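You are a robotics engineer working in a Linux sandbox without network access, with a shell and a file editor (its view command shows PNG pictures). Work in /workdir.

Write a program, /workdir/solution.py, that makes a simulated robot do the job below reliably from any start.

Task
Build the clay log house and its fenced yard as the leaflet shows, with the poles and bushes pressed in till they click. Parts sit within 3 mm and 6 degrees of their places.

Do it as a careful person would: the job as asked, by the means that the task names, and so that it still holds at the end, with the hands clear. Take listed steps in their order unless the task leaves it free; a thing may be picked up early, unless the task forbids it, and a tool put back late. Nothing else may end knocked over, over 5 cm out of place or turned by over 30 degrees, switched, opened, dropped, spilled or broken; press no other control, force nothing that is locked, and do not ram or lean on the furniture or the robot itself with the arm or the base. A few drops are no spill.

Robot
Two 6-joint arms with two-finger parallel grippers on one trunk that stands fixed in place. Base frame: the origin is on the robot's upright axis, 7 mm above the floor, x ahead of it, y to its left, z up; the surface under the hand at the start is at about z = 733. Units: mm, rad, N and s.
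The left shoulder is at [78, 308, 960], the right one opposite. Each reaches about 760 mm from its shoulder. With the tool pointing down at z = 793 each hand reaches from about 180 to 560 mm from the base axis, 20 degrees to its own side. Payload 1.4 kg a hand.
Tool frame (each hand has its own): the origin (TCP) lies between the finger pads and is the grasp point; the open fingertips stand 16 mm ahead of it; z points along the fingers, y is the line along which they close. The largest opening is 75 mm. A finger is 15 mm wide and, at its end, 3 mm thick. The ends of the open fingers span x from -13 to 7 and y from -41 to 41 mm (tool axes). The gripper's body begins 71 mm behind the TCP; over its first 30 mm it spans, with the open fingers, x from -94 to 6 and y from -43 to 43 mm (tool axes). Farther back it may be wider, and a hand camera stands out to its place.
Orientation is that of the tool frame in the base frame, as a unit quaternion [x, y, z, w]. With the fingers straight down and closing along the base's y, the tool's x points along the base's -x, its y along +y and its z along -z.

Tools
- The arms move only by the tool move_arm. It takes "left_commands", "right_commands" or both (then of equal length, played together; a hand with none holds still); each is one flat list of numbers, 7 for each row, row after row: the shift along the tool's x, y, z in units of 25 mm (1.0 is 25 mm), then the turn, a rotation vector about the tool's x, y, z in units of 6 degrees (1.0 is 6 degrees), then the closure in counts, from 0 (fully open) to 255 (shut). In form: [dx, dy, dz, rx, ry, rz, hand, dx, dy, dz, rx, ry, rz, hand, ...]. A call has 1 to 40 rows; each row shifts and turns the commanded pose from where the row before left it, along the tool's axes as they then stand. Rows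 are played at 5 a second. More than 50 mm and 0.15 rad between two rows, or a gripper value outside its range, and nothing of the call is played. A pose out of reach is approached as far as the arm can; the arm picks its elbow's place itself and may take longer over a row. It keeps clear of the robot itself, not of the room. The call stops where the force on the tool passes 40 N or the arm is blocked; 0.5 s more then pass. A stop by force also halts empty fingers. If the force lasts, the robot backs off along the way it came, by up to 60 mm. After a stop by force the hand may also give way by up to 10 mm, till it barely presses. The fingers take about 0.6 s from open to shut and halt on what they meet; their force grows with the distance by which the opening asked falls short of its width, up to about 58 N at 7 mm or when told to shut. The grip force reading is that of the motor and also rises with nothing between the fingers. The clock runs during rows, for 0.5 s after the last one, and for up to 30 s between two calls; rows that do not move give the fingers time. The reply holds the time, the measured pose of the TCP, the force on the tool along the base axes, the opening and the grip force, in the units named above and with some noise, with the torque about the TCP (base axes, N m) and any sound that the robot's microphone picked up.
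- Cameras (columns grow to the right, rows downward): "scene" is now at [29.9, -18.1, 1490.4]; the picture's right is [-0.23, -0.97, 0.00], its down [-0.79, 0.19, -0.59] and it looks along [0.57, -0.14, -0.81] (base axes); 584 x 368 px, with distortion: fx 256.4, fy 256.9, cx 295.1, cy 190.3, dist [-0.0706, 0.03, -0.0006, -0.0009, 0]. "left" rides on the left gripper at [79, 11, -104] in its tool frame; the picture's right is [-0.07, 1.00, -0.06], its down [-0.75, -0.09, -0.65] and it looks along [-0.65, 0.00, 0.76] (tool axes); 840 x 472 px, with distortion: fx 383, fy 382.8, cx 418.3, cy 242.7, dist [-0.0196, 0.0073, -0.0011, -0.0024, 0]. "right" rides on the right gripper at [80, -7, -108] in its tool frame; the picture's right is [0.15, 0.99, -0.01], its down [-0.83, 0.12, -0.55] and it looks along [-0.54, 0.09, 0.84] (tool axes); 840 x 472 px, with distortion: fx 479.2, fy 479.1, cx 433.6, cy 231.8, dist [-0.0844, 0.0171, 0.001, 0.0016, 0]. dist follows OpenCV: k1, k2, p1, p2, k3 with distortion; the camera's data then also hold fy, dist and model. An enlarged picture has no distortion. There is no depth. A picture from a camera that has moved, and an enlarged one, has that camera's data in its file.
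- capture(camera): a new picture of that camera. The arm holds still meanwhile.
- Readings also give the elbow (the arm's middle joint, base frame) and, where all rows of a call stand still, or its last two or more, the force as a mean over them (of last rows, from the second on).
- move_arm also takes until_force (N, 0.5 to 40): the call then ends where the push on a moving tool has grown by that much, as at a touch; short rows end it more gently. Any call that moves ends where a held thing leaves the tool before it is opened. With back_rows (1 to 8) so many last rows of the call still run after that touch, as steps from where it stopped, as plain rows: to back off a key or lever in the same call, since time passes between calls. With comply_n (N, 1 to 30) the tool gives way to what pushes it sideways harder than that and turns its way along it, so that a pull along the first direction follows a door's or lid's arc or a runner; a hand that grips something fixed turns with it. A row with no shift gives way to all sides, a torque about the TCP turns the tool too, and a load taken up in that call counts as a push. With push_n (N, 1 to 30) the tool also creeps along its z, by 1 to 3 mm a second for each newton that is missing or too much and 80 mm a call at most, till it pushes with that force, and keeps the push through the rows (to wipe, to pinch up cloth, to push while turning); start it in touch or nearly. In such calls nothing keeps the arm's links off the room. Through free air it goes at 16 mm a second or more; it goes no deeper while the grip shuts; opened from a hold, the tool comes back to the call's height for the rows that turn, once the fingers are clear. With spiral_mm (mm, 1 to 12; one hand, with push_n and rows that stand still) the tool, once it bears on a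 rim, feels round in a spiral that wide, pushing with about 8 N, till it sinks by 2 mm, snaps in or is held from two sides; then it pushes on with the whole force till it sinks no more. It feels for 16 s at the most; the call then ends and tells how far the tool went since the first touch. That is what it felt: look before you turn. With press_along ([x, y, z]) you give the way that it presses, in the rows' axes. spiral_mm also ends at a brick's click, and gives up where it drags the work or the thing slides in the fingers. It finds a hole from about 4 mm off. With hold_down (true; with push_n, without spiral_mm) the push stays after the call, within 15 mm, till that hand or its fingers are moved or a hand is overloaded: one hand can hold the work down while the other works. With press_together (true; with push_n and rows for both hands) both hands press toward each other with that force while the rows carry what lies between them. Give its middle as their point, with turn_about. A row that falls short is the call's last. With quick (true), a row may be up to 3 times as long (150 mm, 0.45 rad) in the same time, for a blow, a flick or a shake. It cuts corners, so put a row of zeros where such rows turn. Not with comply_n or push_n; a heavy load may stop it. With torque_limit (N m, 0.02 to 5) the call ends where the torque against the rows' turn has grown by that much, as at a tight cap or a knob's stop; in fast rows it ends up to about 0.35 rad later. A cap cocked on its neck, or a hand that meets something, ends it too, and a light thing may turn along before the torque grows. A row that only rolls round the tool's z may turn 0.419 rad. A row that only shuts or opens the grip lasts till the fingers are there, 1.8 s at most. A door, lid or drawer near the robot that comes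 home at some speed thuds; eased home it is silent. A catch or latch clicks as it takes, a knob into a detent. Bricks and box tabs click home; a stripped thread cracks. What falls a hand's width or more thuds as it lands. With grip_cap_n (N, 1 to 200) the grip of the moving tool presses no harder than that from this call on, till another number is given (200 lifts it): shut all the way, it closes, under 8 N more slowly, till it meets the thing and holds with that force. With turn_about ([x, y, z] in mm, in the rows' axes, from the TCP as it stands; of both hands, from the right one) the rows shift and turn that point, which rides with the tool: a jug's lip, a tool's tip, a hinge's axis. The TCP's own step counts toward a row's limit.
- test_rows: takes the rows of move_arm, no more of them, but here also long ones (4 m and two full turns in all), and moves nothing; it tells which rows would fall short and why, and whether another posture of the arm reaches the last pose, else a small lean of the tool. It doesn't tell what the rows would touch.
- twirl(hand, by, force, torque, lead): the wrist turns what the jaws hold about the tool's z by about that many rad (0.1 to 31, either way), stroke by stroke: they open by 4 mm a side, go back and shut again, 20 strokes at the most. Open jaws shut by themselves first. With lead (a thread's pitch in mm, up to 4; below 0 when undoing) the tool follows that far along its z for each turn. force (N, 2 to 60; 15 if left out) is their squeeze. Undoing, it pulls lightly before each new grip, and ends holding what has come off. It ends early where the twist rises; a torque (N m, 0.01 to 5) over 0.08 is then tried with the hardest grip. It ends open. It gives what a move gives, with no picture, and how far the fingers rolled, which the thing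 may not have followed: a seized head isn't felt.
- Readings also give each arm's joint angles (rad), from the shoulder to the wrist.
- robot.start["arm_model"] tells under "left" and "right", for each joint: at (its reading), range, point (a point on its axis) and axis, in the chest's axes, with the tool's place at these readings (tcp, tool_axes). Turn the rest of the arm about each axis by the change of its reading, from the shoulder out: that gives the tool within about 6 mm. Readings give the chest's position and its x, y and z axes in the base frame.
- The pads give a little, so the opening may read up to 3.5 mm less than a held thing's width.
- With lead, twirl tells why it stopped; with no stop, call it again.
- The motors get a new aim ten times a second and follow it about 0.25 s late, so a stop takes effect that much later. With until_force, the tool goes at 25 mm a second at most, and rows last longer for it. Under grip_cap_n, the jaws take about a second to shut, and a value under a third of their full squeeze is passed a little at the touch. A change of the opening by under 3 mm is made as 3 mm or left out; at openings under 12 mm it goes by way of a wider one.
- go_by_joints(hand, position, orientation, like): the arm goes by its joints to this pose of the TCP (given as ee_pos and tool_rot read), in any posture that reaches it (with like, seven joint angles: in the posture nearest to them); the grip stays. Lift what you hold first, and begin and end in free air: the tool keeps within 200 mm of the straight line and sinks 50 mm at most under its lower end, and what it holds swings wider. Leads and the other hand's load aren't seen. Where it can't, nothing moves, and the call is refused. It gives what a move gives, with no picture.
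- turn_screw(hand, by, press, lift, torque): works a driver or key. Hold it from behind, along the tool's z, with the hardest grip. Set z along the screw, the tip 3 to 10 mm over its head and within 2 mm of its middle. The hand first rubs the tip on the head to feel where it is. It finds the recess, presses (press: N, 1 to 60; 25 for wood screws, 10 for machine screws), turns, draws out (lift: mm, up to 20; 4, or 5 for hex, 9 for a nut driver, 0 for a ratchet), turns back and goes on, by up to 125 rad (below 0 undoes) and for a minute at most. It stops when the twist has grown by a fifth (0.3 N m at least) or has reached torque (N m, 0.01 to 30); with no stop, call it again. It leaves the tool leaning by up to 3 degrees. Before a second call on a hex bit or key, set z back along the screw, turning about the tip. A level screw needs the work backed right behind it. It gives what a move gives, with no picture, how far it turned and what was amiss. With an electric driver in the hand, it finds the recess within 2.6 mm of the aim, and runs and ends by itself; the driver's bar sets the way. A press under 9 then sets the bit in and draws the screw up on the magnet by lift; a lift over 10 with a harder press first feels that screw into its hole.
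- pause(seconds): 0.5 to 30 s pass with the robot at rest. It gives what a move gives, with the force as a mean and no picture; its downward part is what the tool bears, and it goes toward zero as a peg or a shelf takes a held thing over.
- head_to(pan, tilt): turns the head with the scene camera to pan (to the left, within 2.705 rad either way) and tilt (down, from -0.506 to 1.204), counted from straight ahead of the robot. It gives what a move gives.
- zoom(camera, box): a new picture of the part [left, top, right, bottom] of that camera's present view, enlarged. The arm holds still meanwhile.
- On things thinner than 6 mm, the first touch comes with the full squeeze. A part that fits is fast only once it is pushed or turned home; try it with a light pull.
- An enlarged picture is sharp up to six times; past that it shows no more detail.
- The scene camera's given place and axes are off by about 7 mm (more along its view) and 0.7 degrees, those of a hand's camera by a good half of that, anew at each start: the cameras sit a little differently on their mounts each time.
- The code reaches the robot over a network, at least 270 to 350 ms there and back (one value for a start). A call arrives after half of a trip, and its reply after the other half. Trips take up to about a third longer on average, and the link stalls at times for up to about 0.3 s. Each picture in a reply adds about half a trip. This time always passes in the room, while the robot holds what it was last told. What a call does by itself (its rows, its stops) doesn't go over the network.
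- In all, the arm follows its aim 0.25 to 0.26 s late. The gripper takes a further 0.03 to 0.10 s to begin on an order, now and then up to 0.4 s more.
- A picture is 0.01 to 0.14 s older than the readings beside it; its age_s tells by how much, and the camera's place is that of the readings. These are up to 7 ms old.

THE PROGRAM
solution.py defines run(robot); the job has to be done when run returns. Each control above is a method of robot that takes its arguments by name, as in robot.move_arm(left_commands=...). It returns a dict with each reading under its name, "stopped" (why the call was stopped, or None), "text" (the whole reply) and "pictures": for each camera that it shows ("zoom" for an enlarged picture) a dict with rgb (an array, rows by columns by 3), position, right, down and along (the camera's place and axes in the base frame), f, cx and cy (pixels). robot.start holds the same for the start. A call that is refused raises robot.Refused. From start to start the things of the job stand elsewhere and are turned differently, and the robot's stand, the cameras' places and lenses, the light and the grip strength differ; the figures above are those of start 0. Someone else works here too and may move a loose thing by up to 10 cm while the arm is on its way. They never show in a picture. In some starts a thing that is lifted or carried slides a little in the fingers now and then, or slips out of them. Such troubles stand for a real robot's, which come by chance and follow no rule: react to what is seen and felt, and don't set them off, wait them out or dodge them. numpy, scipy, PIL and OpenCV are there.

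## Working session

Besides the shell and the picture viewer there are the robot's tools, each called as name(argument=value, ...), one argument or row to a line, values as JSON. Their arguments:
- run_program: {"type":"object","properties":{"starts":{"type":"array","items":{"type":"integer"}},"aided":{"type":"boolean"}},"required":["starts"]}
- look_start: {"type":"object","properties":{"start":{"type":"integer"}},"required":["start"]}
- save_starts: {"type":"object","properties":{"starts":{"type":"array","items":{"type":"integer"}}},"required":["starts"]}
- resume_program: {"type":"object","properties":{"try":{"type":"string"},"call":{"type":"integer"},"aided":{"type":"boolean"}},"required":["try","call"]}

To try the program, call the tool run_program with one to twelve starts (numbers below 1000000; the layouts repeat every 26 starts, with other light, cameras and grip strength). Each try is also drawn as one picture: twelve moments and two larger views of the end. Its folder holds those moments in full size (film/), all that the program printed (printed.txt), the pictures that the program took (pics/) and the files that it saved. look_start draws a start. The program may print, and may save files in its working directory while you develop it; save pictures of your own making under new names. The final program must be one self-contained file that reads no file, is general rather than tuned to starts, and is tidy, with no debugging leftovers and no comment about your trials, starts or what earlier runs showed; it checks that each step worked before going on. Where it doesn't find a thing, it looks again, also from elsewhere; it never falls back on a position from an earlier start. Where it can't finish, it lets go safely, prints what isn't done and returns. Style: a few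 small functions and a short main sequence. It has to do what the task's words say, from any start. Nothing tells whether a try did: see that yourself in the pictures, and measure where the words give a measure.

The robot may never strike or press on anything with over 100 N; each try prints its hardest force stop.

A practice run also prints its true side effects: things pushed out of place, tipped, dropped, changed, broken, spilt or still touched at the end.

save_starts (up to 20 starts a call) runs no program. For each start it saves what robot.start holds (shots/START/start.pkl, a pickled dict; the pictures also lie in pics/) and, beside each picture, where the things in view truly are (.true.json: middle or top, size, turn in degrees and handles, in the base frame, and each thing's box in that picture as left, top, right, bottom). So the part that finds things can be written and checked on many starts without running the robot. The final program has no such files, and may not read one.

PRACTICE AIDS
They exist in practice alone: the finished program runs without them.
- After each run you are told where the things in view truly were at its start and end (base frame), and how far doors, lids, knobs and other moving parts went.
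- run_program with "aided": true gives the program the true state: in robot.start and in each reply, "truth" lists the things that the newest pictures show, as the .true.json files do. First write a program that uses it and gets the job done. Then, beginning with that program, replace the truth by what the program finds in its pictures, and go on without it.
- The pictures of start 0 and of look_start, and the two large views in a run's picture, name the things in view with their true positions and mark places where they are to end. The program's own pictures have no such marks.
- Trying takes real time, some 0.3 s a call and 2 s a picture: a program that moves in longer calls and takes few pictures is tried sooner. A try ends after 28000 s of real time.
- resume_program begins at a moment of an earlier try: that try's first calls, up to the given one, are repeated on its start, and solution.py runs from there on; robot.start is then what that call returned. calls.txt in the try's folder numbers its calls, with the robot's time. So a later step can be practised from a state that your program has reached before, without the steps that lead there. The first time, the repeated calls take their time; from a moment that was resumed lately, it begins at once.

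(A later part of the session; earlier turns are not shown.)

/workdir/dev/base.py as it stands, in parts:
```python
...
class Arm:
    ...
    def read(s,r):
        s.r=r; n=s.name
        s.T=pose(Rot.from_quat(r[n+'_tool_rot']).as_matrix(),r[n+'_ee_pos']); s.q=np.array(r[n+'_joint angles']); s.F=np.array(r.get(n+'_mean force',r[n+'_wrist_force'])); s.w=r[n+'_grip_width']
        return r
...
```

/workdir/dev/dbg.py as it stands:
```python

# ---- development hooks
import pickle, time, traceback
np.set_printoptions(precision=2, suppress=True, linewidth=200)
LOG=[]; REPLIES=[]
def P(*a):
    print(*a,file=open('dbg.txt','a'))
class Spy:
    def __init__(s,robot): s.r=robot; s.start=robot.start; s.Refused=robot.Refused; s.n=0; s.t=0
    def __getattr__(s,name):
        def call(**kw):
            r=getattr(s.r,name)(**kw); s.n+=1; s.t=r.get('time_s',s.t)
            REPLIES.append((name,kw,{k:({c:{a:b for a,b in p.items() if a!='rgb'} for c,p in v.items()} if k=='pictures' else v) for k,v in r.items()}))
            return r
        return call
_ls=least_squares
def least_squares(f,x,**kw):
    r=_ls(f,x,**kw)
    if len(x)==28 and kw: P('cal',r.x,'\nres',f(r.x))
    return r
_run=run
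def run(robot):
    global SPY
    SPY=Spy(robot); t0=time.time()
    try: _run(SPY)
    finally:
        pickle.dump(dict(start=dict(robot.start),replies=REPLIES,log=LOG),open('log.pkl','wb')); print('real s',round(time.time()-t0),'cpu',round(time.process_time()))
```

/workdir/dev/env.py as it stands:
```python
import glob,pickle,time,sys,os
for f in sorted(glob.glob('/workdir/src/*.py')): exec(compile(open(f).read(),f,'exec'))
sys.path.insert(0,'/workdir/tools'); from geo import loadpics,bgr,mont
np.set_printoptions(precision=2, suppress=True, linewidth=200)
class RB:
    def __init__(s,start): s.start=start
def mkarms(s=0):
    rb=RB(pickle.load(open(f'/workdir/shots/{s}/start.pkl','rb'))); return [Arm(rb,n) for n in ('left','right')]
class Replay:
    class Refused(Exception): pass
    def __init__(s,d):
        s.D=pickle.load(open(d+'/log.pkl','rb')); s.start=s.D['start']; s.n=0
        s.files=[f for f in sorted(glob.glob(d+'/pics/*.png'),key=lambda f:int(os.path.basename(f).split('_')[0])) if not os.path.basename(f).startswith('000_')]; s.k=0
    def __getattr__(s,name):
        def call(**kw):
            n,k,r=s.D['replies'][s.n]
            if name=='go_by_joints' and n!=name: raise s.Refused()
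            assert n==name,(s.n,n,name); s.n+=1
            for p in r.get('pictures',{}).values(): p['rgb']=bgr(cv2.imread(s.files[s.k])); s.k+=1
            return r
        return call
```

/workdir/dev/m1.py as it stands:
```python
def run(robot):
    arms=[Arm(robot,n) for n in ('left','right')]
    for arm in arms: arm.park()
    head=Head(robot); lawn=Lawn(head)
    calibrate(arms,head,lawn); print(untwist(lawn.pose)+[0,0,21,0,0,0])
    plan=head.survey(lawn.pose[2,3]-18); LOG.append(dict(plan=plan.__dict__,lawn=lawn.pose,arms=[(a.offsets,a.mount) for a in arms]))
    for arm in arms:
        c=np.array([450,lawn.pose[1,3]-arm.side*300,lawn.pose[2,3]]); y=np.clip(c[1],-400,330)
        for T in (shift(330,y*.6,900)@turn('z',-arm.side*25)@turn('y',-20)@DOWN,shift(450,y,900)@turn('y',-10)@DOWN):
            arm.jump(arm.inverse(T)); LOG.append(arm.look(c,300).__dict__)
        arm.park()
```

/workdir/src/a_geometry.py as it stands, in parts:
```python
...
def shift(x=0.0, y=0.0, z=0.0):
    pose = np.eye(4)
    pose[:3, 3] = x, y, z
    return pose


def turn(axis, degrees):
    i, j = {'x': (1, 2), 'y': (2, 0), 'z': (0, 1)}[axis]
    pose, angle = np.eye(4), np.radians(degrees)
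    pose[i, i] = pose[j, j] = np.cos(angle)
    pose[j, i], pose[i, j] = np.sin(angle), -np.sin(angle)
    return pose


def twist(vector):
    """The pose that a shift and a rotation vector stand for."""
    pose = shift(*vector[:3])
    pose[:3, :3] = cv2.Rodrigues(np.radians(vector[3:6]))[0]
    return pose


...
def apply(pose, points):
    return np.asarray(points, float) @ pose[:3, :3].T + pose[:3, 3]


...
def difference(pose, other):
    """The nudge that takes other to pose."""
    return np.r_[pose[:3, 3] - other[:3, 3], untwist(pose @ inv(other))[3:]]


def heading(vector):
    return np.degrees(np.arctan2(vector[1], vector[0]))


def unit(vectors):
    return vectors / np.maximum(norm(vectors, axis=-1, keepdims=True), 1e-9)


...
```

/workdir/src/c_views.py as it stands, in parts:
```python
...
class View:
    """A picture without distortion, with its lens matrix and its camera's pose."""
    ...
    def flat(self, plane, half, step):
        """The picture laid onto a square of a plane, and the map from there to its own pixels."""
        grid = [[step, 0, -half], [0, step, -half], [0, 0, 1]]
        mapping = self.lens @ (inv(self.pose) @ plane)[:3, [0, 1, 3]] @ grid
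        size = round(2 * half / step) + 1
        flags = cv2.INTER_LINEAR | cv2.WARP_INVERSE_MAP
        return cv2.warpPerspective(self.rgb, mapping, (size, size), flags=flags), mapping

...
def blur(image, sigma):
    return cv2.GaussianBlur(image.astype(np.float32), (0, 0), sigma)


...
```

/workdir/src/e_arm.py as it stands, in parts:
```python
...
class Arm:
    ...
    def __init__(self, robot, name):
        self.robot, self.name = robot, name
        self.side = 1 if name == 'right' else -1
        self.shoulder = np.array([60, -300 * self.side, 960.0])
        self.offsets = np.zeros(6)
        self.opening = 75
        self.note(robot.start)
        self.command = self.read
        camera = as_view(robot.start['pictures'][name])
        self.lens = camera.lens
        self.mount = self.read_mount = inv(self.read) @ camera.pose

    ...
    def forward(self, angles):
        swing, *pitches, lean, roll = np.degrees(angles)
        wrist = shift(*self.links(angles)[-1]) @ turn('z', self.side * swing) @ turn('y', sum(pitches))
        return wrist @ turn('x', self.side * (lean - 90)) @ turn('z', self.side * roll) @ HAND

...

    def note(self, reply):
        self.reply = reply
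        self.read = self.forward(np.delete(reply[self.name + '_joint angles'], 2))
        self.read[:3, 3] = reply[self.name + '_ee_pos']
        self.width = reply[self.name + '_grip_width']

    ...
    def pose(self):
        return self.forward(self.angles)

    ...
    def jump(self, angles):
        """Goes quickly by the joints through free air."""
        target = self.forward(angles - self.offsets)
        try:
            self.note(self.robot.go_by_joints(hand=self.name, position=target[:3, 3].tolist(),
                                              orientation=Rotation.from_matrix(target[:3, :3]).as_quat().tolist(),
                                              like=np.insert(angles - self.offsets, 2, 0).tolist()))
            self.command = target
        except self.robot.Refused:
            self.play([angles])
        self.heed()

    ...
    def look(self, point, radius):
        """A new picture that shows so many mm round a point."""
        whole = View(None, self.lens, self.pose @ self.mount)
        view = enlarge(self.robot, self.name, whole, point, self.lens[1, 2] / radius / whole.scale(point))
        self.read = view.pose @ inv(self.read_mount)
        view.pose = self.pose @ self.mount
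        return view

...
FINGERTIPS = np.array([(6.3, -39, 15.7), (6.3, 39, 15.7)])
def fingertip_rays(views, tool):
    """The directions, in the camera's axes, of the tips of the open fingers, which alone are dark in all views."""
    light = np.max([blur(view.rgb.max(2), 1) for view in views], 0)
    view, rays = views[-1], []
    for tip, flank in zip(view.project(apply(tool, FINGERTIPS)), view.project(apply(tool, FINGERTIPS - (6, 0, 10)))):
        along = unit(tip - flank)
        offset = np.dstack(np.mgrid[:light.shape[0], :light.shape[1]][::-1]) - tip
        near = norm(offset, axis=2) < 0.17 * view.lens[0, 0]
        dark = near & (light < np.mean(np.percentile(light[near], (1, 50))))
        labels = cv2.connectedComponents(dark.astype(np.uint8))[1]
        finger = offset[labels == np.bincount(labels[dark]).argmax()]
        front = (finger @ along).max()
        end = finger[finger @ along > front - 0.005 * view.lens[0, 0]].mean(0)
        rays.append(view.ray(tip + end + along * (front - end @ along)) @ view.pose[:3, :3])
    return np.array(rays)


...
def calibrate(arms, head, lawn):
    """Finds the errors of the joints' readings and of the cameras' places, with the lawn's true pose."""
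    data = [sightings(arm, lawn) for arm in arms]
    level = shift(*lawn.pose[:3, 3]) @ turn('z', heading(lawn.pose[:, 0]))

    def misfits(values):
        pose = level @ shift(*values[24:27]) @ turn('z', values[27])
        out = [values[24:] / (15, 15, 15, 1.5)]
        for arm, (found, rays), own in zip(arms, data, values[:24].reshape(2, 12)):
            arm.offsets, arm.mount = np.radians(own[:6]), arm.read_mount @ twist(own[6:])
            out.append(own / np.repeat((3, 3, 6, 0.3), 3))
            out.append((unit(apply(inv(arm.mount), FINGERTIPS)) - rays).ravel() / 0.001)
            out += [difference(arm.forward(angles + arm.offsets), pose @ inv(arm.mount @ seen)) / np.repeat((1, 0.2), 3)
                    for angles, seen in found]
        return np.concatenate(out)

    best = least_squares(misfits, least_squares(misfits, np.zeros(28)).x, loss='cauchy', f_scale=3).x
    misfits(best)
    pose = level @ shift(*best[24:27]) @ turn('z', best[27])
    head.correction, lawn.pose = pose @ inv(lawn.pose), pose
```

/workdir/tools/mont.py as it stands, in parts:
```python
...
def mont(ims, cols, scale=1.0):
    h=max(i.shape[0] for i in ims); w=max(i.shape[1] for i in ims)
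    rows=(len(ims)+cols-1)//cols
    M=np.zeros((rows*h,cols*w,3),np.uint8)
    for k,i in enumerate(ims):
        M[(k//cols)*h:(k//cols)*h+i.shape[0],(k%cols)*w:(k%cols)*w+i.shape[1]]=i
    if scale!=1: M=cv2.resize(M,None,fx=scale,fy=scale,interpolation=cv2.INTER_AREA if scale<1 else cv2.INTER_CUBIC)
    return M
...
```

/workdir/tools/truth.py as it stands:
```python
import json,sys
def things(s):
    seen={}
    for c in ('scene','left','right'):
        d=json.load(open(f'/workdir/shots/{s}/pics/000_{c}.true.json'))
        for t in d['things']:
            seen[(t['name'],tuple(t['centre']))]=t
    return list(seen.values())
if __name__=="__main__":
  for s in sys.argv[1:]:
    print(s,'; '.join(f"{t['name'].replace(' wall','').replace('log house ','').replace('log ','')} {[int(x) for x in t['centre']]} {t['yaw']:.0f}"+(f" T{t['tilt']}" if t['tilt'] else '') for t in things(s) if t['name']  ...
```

View /workdir/v/a.png

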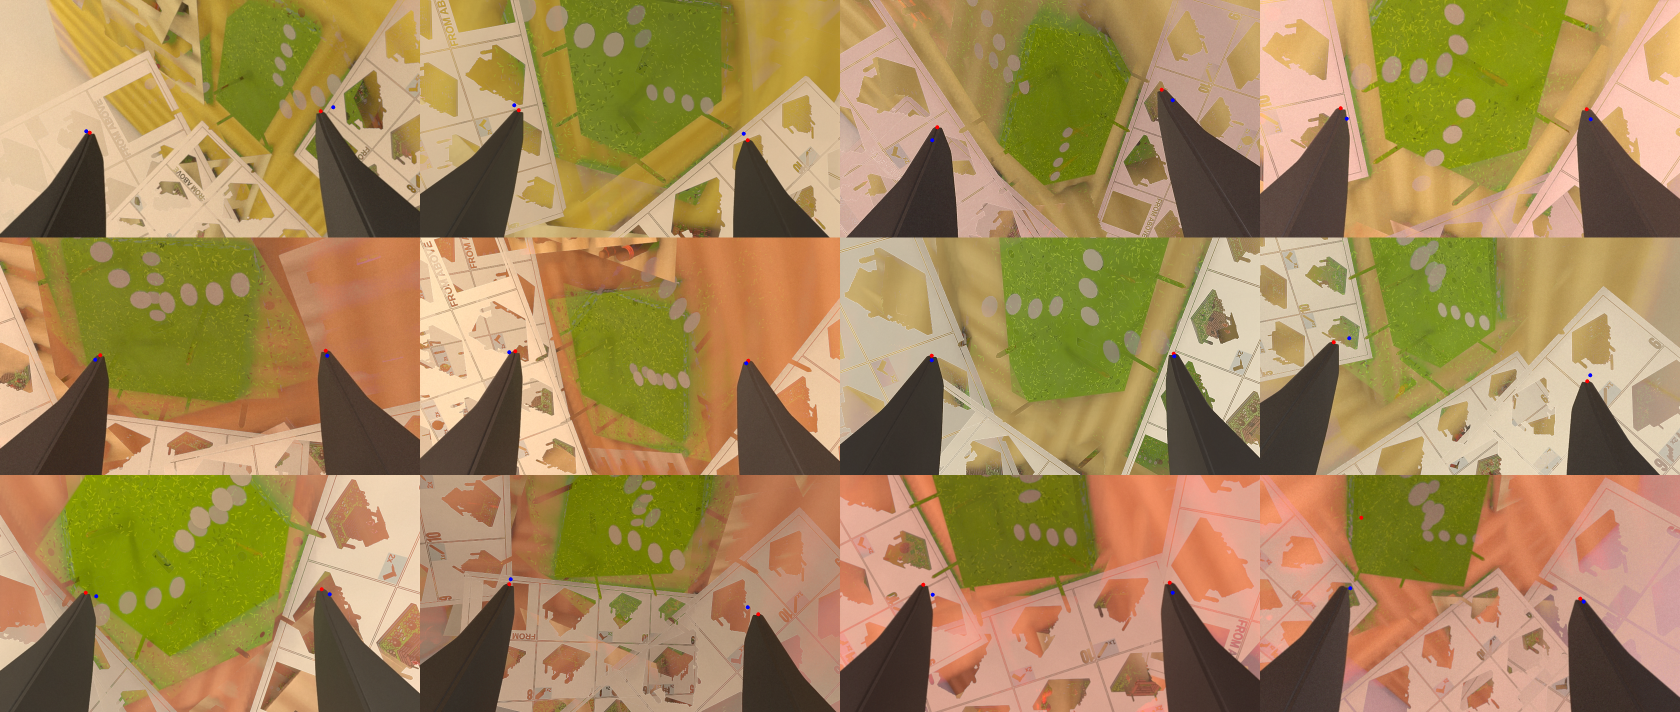

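```bash
cd /workdir && python3 - <<'EOF'
s=open('src/e_arm.py').read()
s=s.replace("light = np.max([blur(view.rgb.max(2), 1) for view in views], 0)","light = np.max([blur(2.0 * view.rgb.max(2) - view.rgb.min(2), 1) for view in views], 0)")
s=s.replace("light < np.mean(np.percentile(light[near], (1, 50))))","light < np.percentile(light[near], (2, 50)) @ (0.6, 0.4))")
s=s.replace("which alone are dark in all views","which alone are dull in all views")
s=s.replace("""        self.shoulder = np.array([60, -300 * self.side, 960.0])
        self.offsets = np.zeros(6)
""","""        self.shoulder = self.read_shoulder = np.array([60, -300 * self.side, 960.0])
        self.offsets = np.zeros(6)
""")
s=s.replace("self.read[:3, 3] = reply[self.name + '_ee_pos']","self.read[:3, 3] = reply[self.name + '_ee_pos'] + self.shoulder - self.read_shoulder")
s=s.replace("""        try:
            self.note(self.robot.go_by_joints(hand=self.name, position=target[:3, 3].tolist(),""","""        position = target[:3, 3] - self.shoulder + self.read_shoulder
        try:
            self.note(self.robot.go_by_joints(hand=self.name, position=position.tolist(),""")
s=s.replace("self.read = view.pose @ inv(self.read_mount)","self.read = shift(*self.shoulder - self.read_shoulder) @ view.pose @ inv(self.read_mount)")
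s=s.replace('''    def note(self, reply):''','''    def adjust(self, errors):
        """Takes on the errors of the six joints (degrees), of the camera's mount (a twist) and of the shoulder."""
        self.offsets, self.mount = np.radians(errors[:6]), self.read_mount @ twist(errors[6:12])
        change = self.read_shoulder + errors[12:] - self.shoulder
        self.shoulder = self.shoulder + change
        self.read, self.command = shift(*change) @ self.read, shift(*change) @ self.command

    def note(self, reply):''')
a=s.index('    def misfits')
s=s[:a]+'''    def misfits(values):
        lawn.pose = level @ shift(*values[30:33]) @ turn('z', values[33])
        out = [values[30:] / (10, 10, 10, 0.8)]
        for arm, (found, rays), errors in zip(arms, data, values[:30].reshape(2, 15)):
            arm.adjust(errors)
            out.append(errors / np.repeat((3, 6, 0.3, 8, 1.5), (6, 3, 3, 2, 1)))
            out.append((unit(apply(inv(arm.mount), FINGERTIPS)) - rays).ravel() / 0.002)
            out += [difference(arm.forward(angles + arm.offsets), lawn.pose @ inv(arm.mount @ seen))
                    / np.repeat((1, 0.2), 3) for angles, seen in found]
        return np.concatenate(out)

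    rough = least_squares(misfits, np.zeros(34), loss='soft_l1', f_scale=3, ftol=1e-3).x
    misfits(least_squares(misfits, rough, loss='cauchy', f_scale=3, ftol=1e-4).x)
    head.correction = lawn.pose @ inv(by_head)

'''
s=s.replace("    level = shift(*lawn.pose[:3, 3]) @ turn('z', heading(lawn.pose[:, 0]))\n","    by_head, level = lawn.pose, upright(lawn.pose)\n")
open('src/e_arm.py','w').write(s)
s=open('src/a_geometry.py').read()
s=s.replace('''def unit(''','''def upright(pose):
    return shift(*pose[:3, 3]) @ turn('z', heading(pose[:, 0]))


def unit(''')
open('src/a_geometry.py','w').write(s)
EOF
sed -i "s/if len(x)==28 and kw: P('cal',r.x,'\\\\nres',f(r.x))/if len(x)==34 and kw['loss']=='cauchy': P('cal',r.x,'res',np.sort(abs(f(r.x)))[-4:])/" dev/dbg.py; grep -n "len(x)" dev/dbg.py
cat > src/b_parts.py <<'EOF'

# ---------------------------------------------------------------- the parts
# A shape is a list of convex pieces, each given by its corner points. A part's x runs along it, its y through it
# and its z upward, from the middle of the face on which it sits.

def rod(start, end, radius, cap, flat=1.0):
    """A bar along x or z with rounded ends; flat narrows it across y."""
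    start, end = np.array(start, float), np.array(end, float)
    along, angles = unit(end - start), np.radians(np.arange(0, 360, 22.5))
    ring = radius * (np.outer(np.cos(angles), (0, 1, 0)) + flat * np.outer(np.sin(angles), np.cross(along, (0, 1, 0))))
    return np.vstack([tip + sign * along * cap * inset + ring * (1 - cap / radius * lack)
                      for tip, sign in ((start, 1), (end, -1)) for inset, lack in ((0, 0.8), (0.3, 0.27), (0.85, 0))])


def block(xs, ys, zs):
    return np.array(list(product(xs, ys, zs)), float)


def prism(outline, half):
    return np.array([(x, y, z) for x, z in outline for y in (-half, half)], float)


def logs(start, end, *courses):
    return [rod((start, 0, 9 * k + 4.5), (end, 0, 9 * k + 4.5), 5.5, 3.8, 0.85) for k in courses]


def peg(x, length):
    return rod((x, 0, -length), (x, 0, 2), 3, 1.8)


def fence(half, pickets):
    return ([rod((x, 0, 0), (x, 0, 31), 4.5, 3) for x in (-half, half)]
            + [rod((x, 0, 3.5), (x, 0, 27.5), 3.2, 2.8) for x in pickets]
            + [rod((-half, 0, z), (half, 0, z), 1.8, 1) for z in (10.5, 21.5)])


def gable_top():
    return ([prism([(side * 52, 27), (side * 5.5, 62.5), (side * 5.5, 27)], 5.1) for side in (-1, 1)]
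            + [block((-6, 6), (-5, 5), (27, 53))])


def roof_slopes():
    outline = np.array([(60.6, 0), (63, 3.3), (0, 51), (0, 45.7)])
    return [prism(outline * (side, 1), 25)[:, [1, 0, 2]] for side in (-1, 1)]


def roof_moss():
    outline = np.array([(59, 6), (60.5, 8), (5, 49.5), (5, 46.5)])
    verges = [prism(outline * (side, 1), 2.5)[:, [1, 0, 2]] + (22.5, 0, 0) for side in (-1, 1)]
    return [np.vstack([block((-25, 25), (-6, 6), (48, 60)), block((-23, 23), (-4, 4), (62.3,))]), *verges]


def ball():
    rings = ((0, 4), (4, 8), (8, 10.8), (12, 11.4), (16, 10), (19.5, 7), (22, 2.5))
    return np.array([(r * np.cos(a), r * np.sin(a), z) for z, r in rings for a in np.radians(np.arange(0, 360, 18))])


SHAPES = {
    'lower side wall': {'clay': logs(-43, 43, 0, 1, 2) + logs(-27, 27, 3)},
    'window wall': {'clay': logs(-43, 43, 0, 1) + logs(-27, 27, 2), 'pane': [block((-10.5, 10.5), (-6, 6), (4, 23))]},
    'plain end wall': {'clay': logs(-36, 36, 0, 1, 2) + logs(-52, 52, 3)},
    'doorway wall': {'clay': logs(-36, -11, 0, 1, 2) + logs(11, 36, 0, 1, 2) + logs(-52, 52, 3)},
    'gable': {'clay': logs(-36, 36, 0, 1) + logs(-52, 52, 2) + gable_top()},
    'door': {'dark': [block((-10, 10), (-3, 3), (-7.5, 26.5))]},
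    'short fence': {'fence': fence(19, [0]), 'wood': [peg(-19, 8), peg(19, 8)]},
    'long fence': {'fence': fence(36, [-12, 12]), 'wood': [peg(-36, 8), peg(36, 8)]},
    'pole': {'dark': [rod((0, 0, 0), (0, 0, 42), 6, 2.5), rod((0, 0, 48), (0, 0, 60), 6, 4)],
             'fence': [rod((0, 0, 41.5), (0, 0, 48.5), 6.7, 1)], 'wood': [peg(0, 7)]},
    'bush': {'roses': [ball()], 'wood': [peg(0, 7)]},
    'beam': {'beam': [rod((-47.5, 0, 5), (47.5, 0, 5), 5, 2)]},
    'roof half': {'tile': roof_slopes(), 'moss': roof_moss()},
}

EOF
cat > dev/t5.py <<'EOF'
exec(open('/workdir/dev/env.py').read())
from truth import things
out={}
for s in (0,2,3,8,11,13):
    rb=Replay(f'runs/021_start{s}'); LOG=[]; exec(open('dev/m1.py').read()); t=time.time(); run(rb); out[s]=LOG
for s in (4,10): out[s]=pickle.load(open(f'runs/020_start{s}/log.pkl','rb'))['log']
pickle.dump(out,open('dev/surv.pkl','wb'))
cv2.imwrite('v/a.png',mont([bgr(out[s][0]['plan']['rgb'][30:660,:1330]) for s in (2,3,8,11,13)]+[mont([bgr(v['rgb']) for v in out[13][1:]],2,.66)],2,.72))
EOF
python3 dev/t5.py
```

```text
19:    if len(x)==34 and kw['loss']=='cauchy': P('cal',r.x,'res',np.sort(abs(f(r.x)))[-4:])
[ 491.43  -82.86  771.98    0.      0.   -103.05]
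[555.27  -2.85 778.11   0.     0.    -7.73]
[531.79 119.11 789.26   0.     0.   -87.51]
[577.7  -11.71 772.85   0.     0.   -97.06]
[486.57 233.95 777.73   0.     0.   -65.36]
[ 542.2  -121.3   777.34    0.      0.   -130.77]
```

View /workdir/v/a.png

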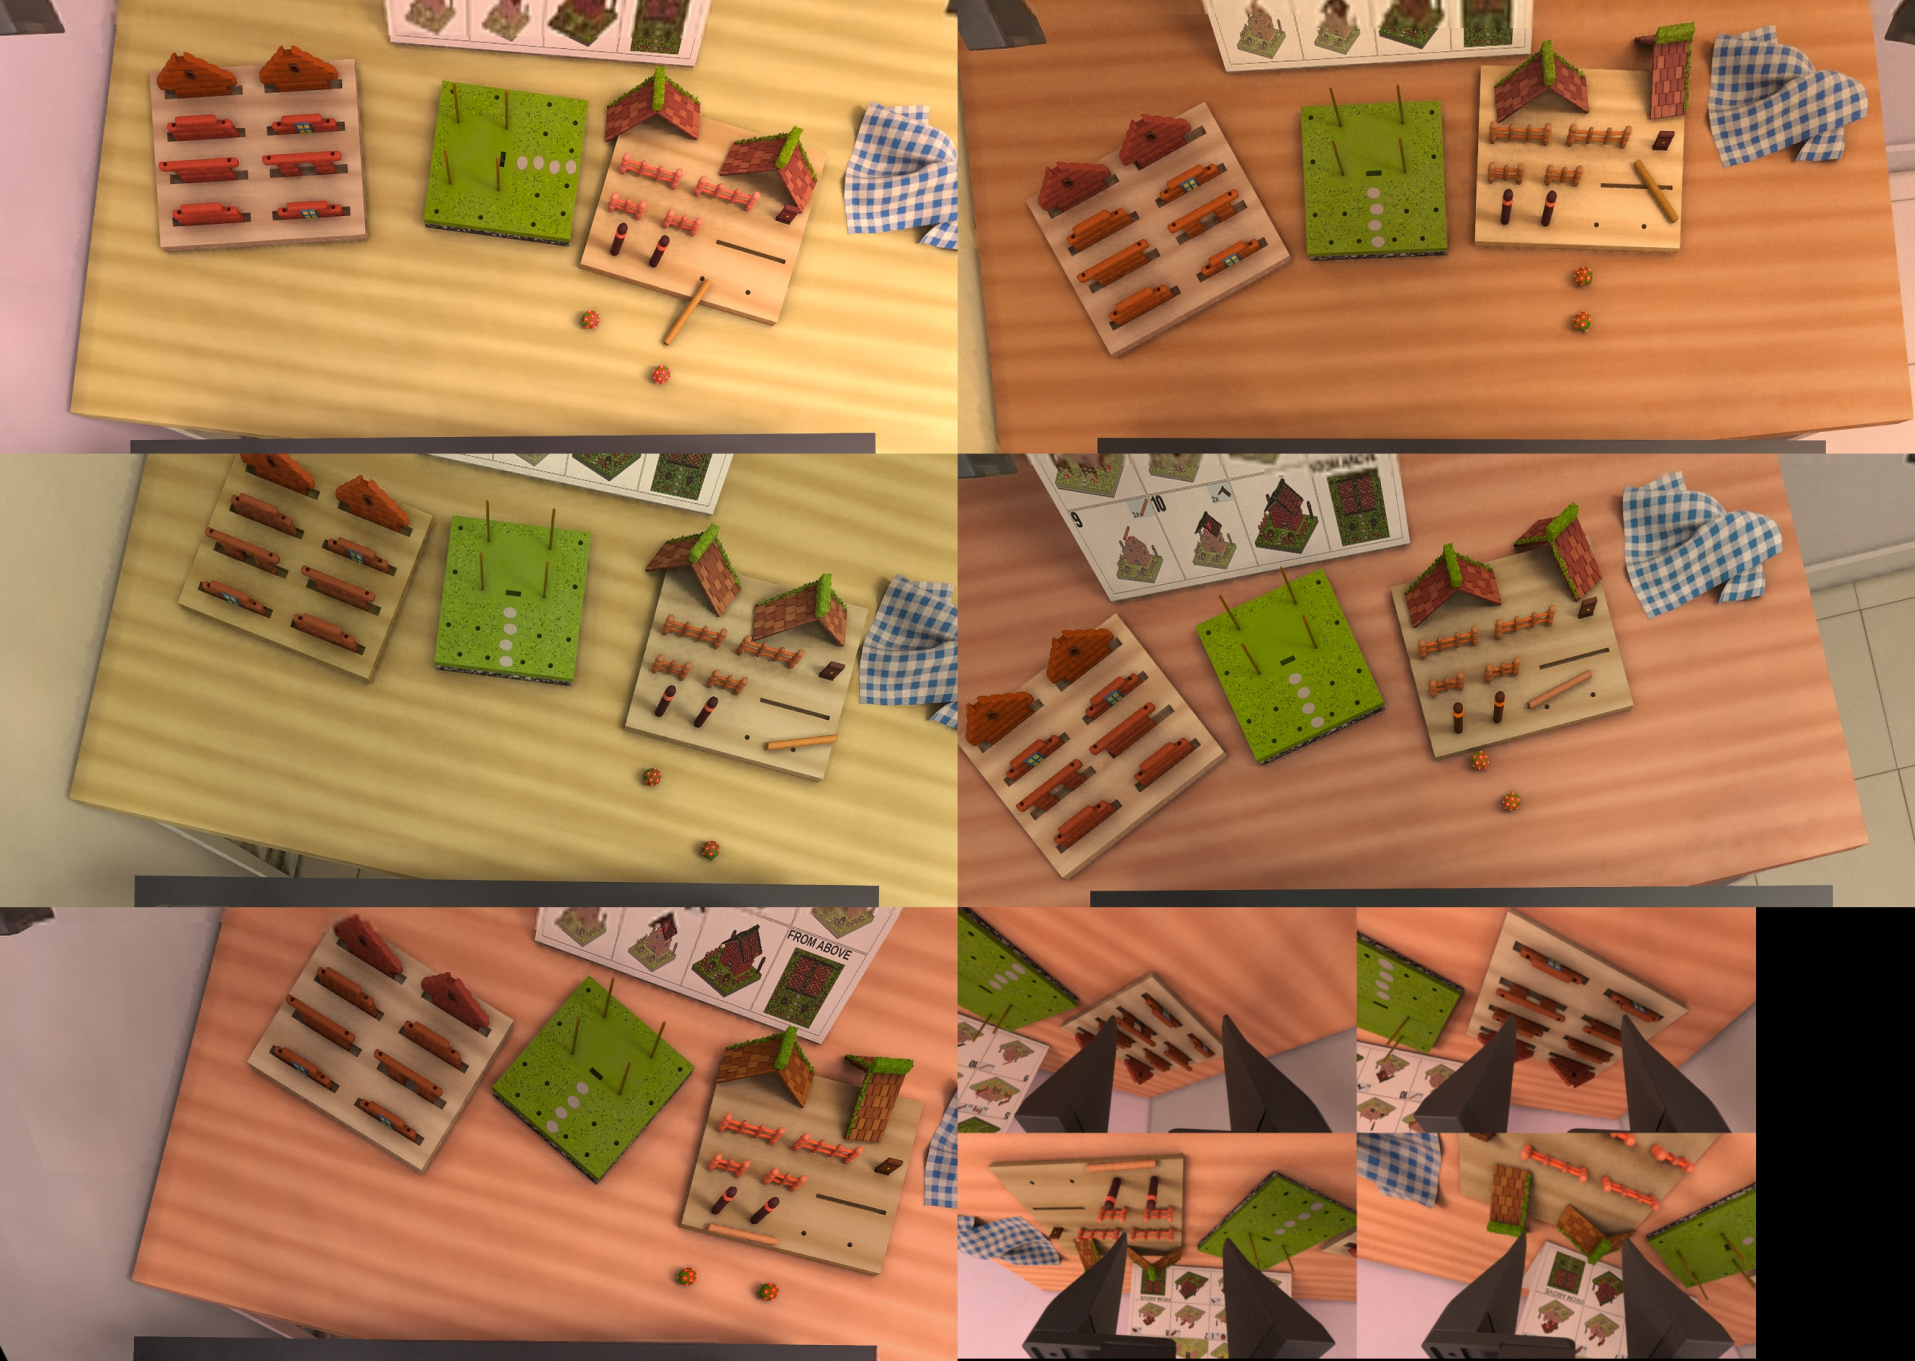

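```bash
cd /workdir && cat >> dev/env.py <<'EOF'
from truth import things
KIND={'log gable':'gable','plank door':'door','ridge beam':'beam','corner pole':'pole','rose bush':'bush'}
def truthparts(s,lawn):
    th=things(s); t=[t for t in th if 'lawn' in t['name']][0]; W=lawn@inv(shift(*np.array(t['centre'])-[0,0,21])@turn('z',t['yaw'])); out=[]
    for t in th:
        k=KIND.get(t['name'],t['name'])
        if k not in SHAPES: continue
        P=np.vstack([p for v in SHAPES[k].values() for p in v]); c=(P.max(0)+P.min(0))/2
        out.append((k,W@shift(*t['centre'])@turn('z',t['yaw']-(90 if k=='roof half' else 0))@shift(*-c),t['tilt']))
    return out
def mkview(d): return View(d['rgb'],d['lens'],d['pose'])
EOF
cat > dev/t6.py <<'EOF'
exec(open('/workdir/dev/env.py').read())
D=pickle.load(open('dev/surv.pkl','rb')); ims=[[],[]]
for s in (0,2,13):
    v=mkview(D[s][0]['plan']); L=D[s][0]['lawn']; P=truthparts(s,L); z=L[2,3]-5
    g=[p[1][:3,3] for p in P if p[0]=='gable']; o=np.mean([p[1][:3,3] for p in P if p[0]=='lower side wall'],0)
    y=np.cross([0,0,1],unit(g[0]-g[1])); y*=np.sign(y@(np.mean(g,0)-o)); c=np.mean(g,0)-87*y
    T1=shift(c[0],c[1],z)@turn('z',heading(y)-90)
    d=[p[1][:3,3] for p in P if p[0]=='door'][0]; f=sorted([p[1][:3,3] for p in P if p[0]=='long fence'],key=lambda f:norm(f-d))
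    T2=shift(f[0][0],f[0][1],z)@turn('z',heading(d-f[1]))
    print([(p[0][:7],apply(inv(T2),p[1][:3,3]).round(1).tolist()) for p in P if p[0] in('door','long fence','short fence','roof half')])
    for k,T in enumerate((T1,T2)):
        im=bgr(v.flat(T,160,.5)[0][::-1])
        for a in range(-150,151,50):
            for b in range(-150,151,10): cv2.circle(im,(320+2*a,320+2*b),1,(255,0,0),-1); cv2.circle(im,(320+2*b,320+2*a),1,(255,0,0),-1)
        ims[k].append(im)
cv2.imwrite('v/a.png',mont(ims[0]+ims[1],3))
EOF
python3 dev/t6.py
```

```text
[('door', [88.1, 0.1, -0.5]), ('roof ha', [-97.9, 60.5, 0.9]), ('roof ha', [49.7, 50.4, 0.9]), ('long fe', [-105.1, 0.1, 1.5]), ('long fe', [0.0, 0.0, 1.5]), ('short f', [-122.6, -54.8, 1.5])]
[('door', [87.9, 0.0, -0.5]), ('roof ha', [-123.9, 78.9, -6.1]), ('roof ha', [51.3, 47.3, 0.9]), ('long fe', [-104.7, 0.0, 1.5]), ('long fe', [0.0, -0.0, 1.5]), ('short f', [-122.3, -54.6, 1.5])]
[('door', [88.5, -0.4, -0.5]), ('roof ha', [-98.9, 82.2, 0.9]), ('roof ha', [38.8, 95.7, -6.1]), ('long fe', [-104.8, -0.4, 1.5]), ('long fe', [0.0, 0.0, 1.5]), ('short f', [-121.8, -53.8, 1.5])]
```

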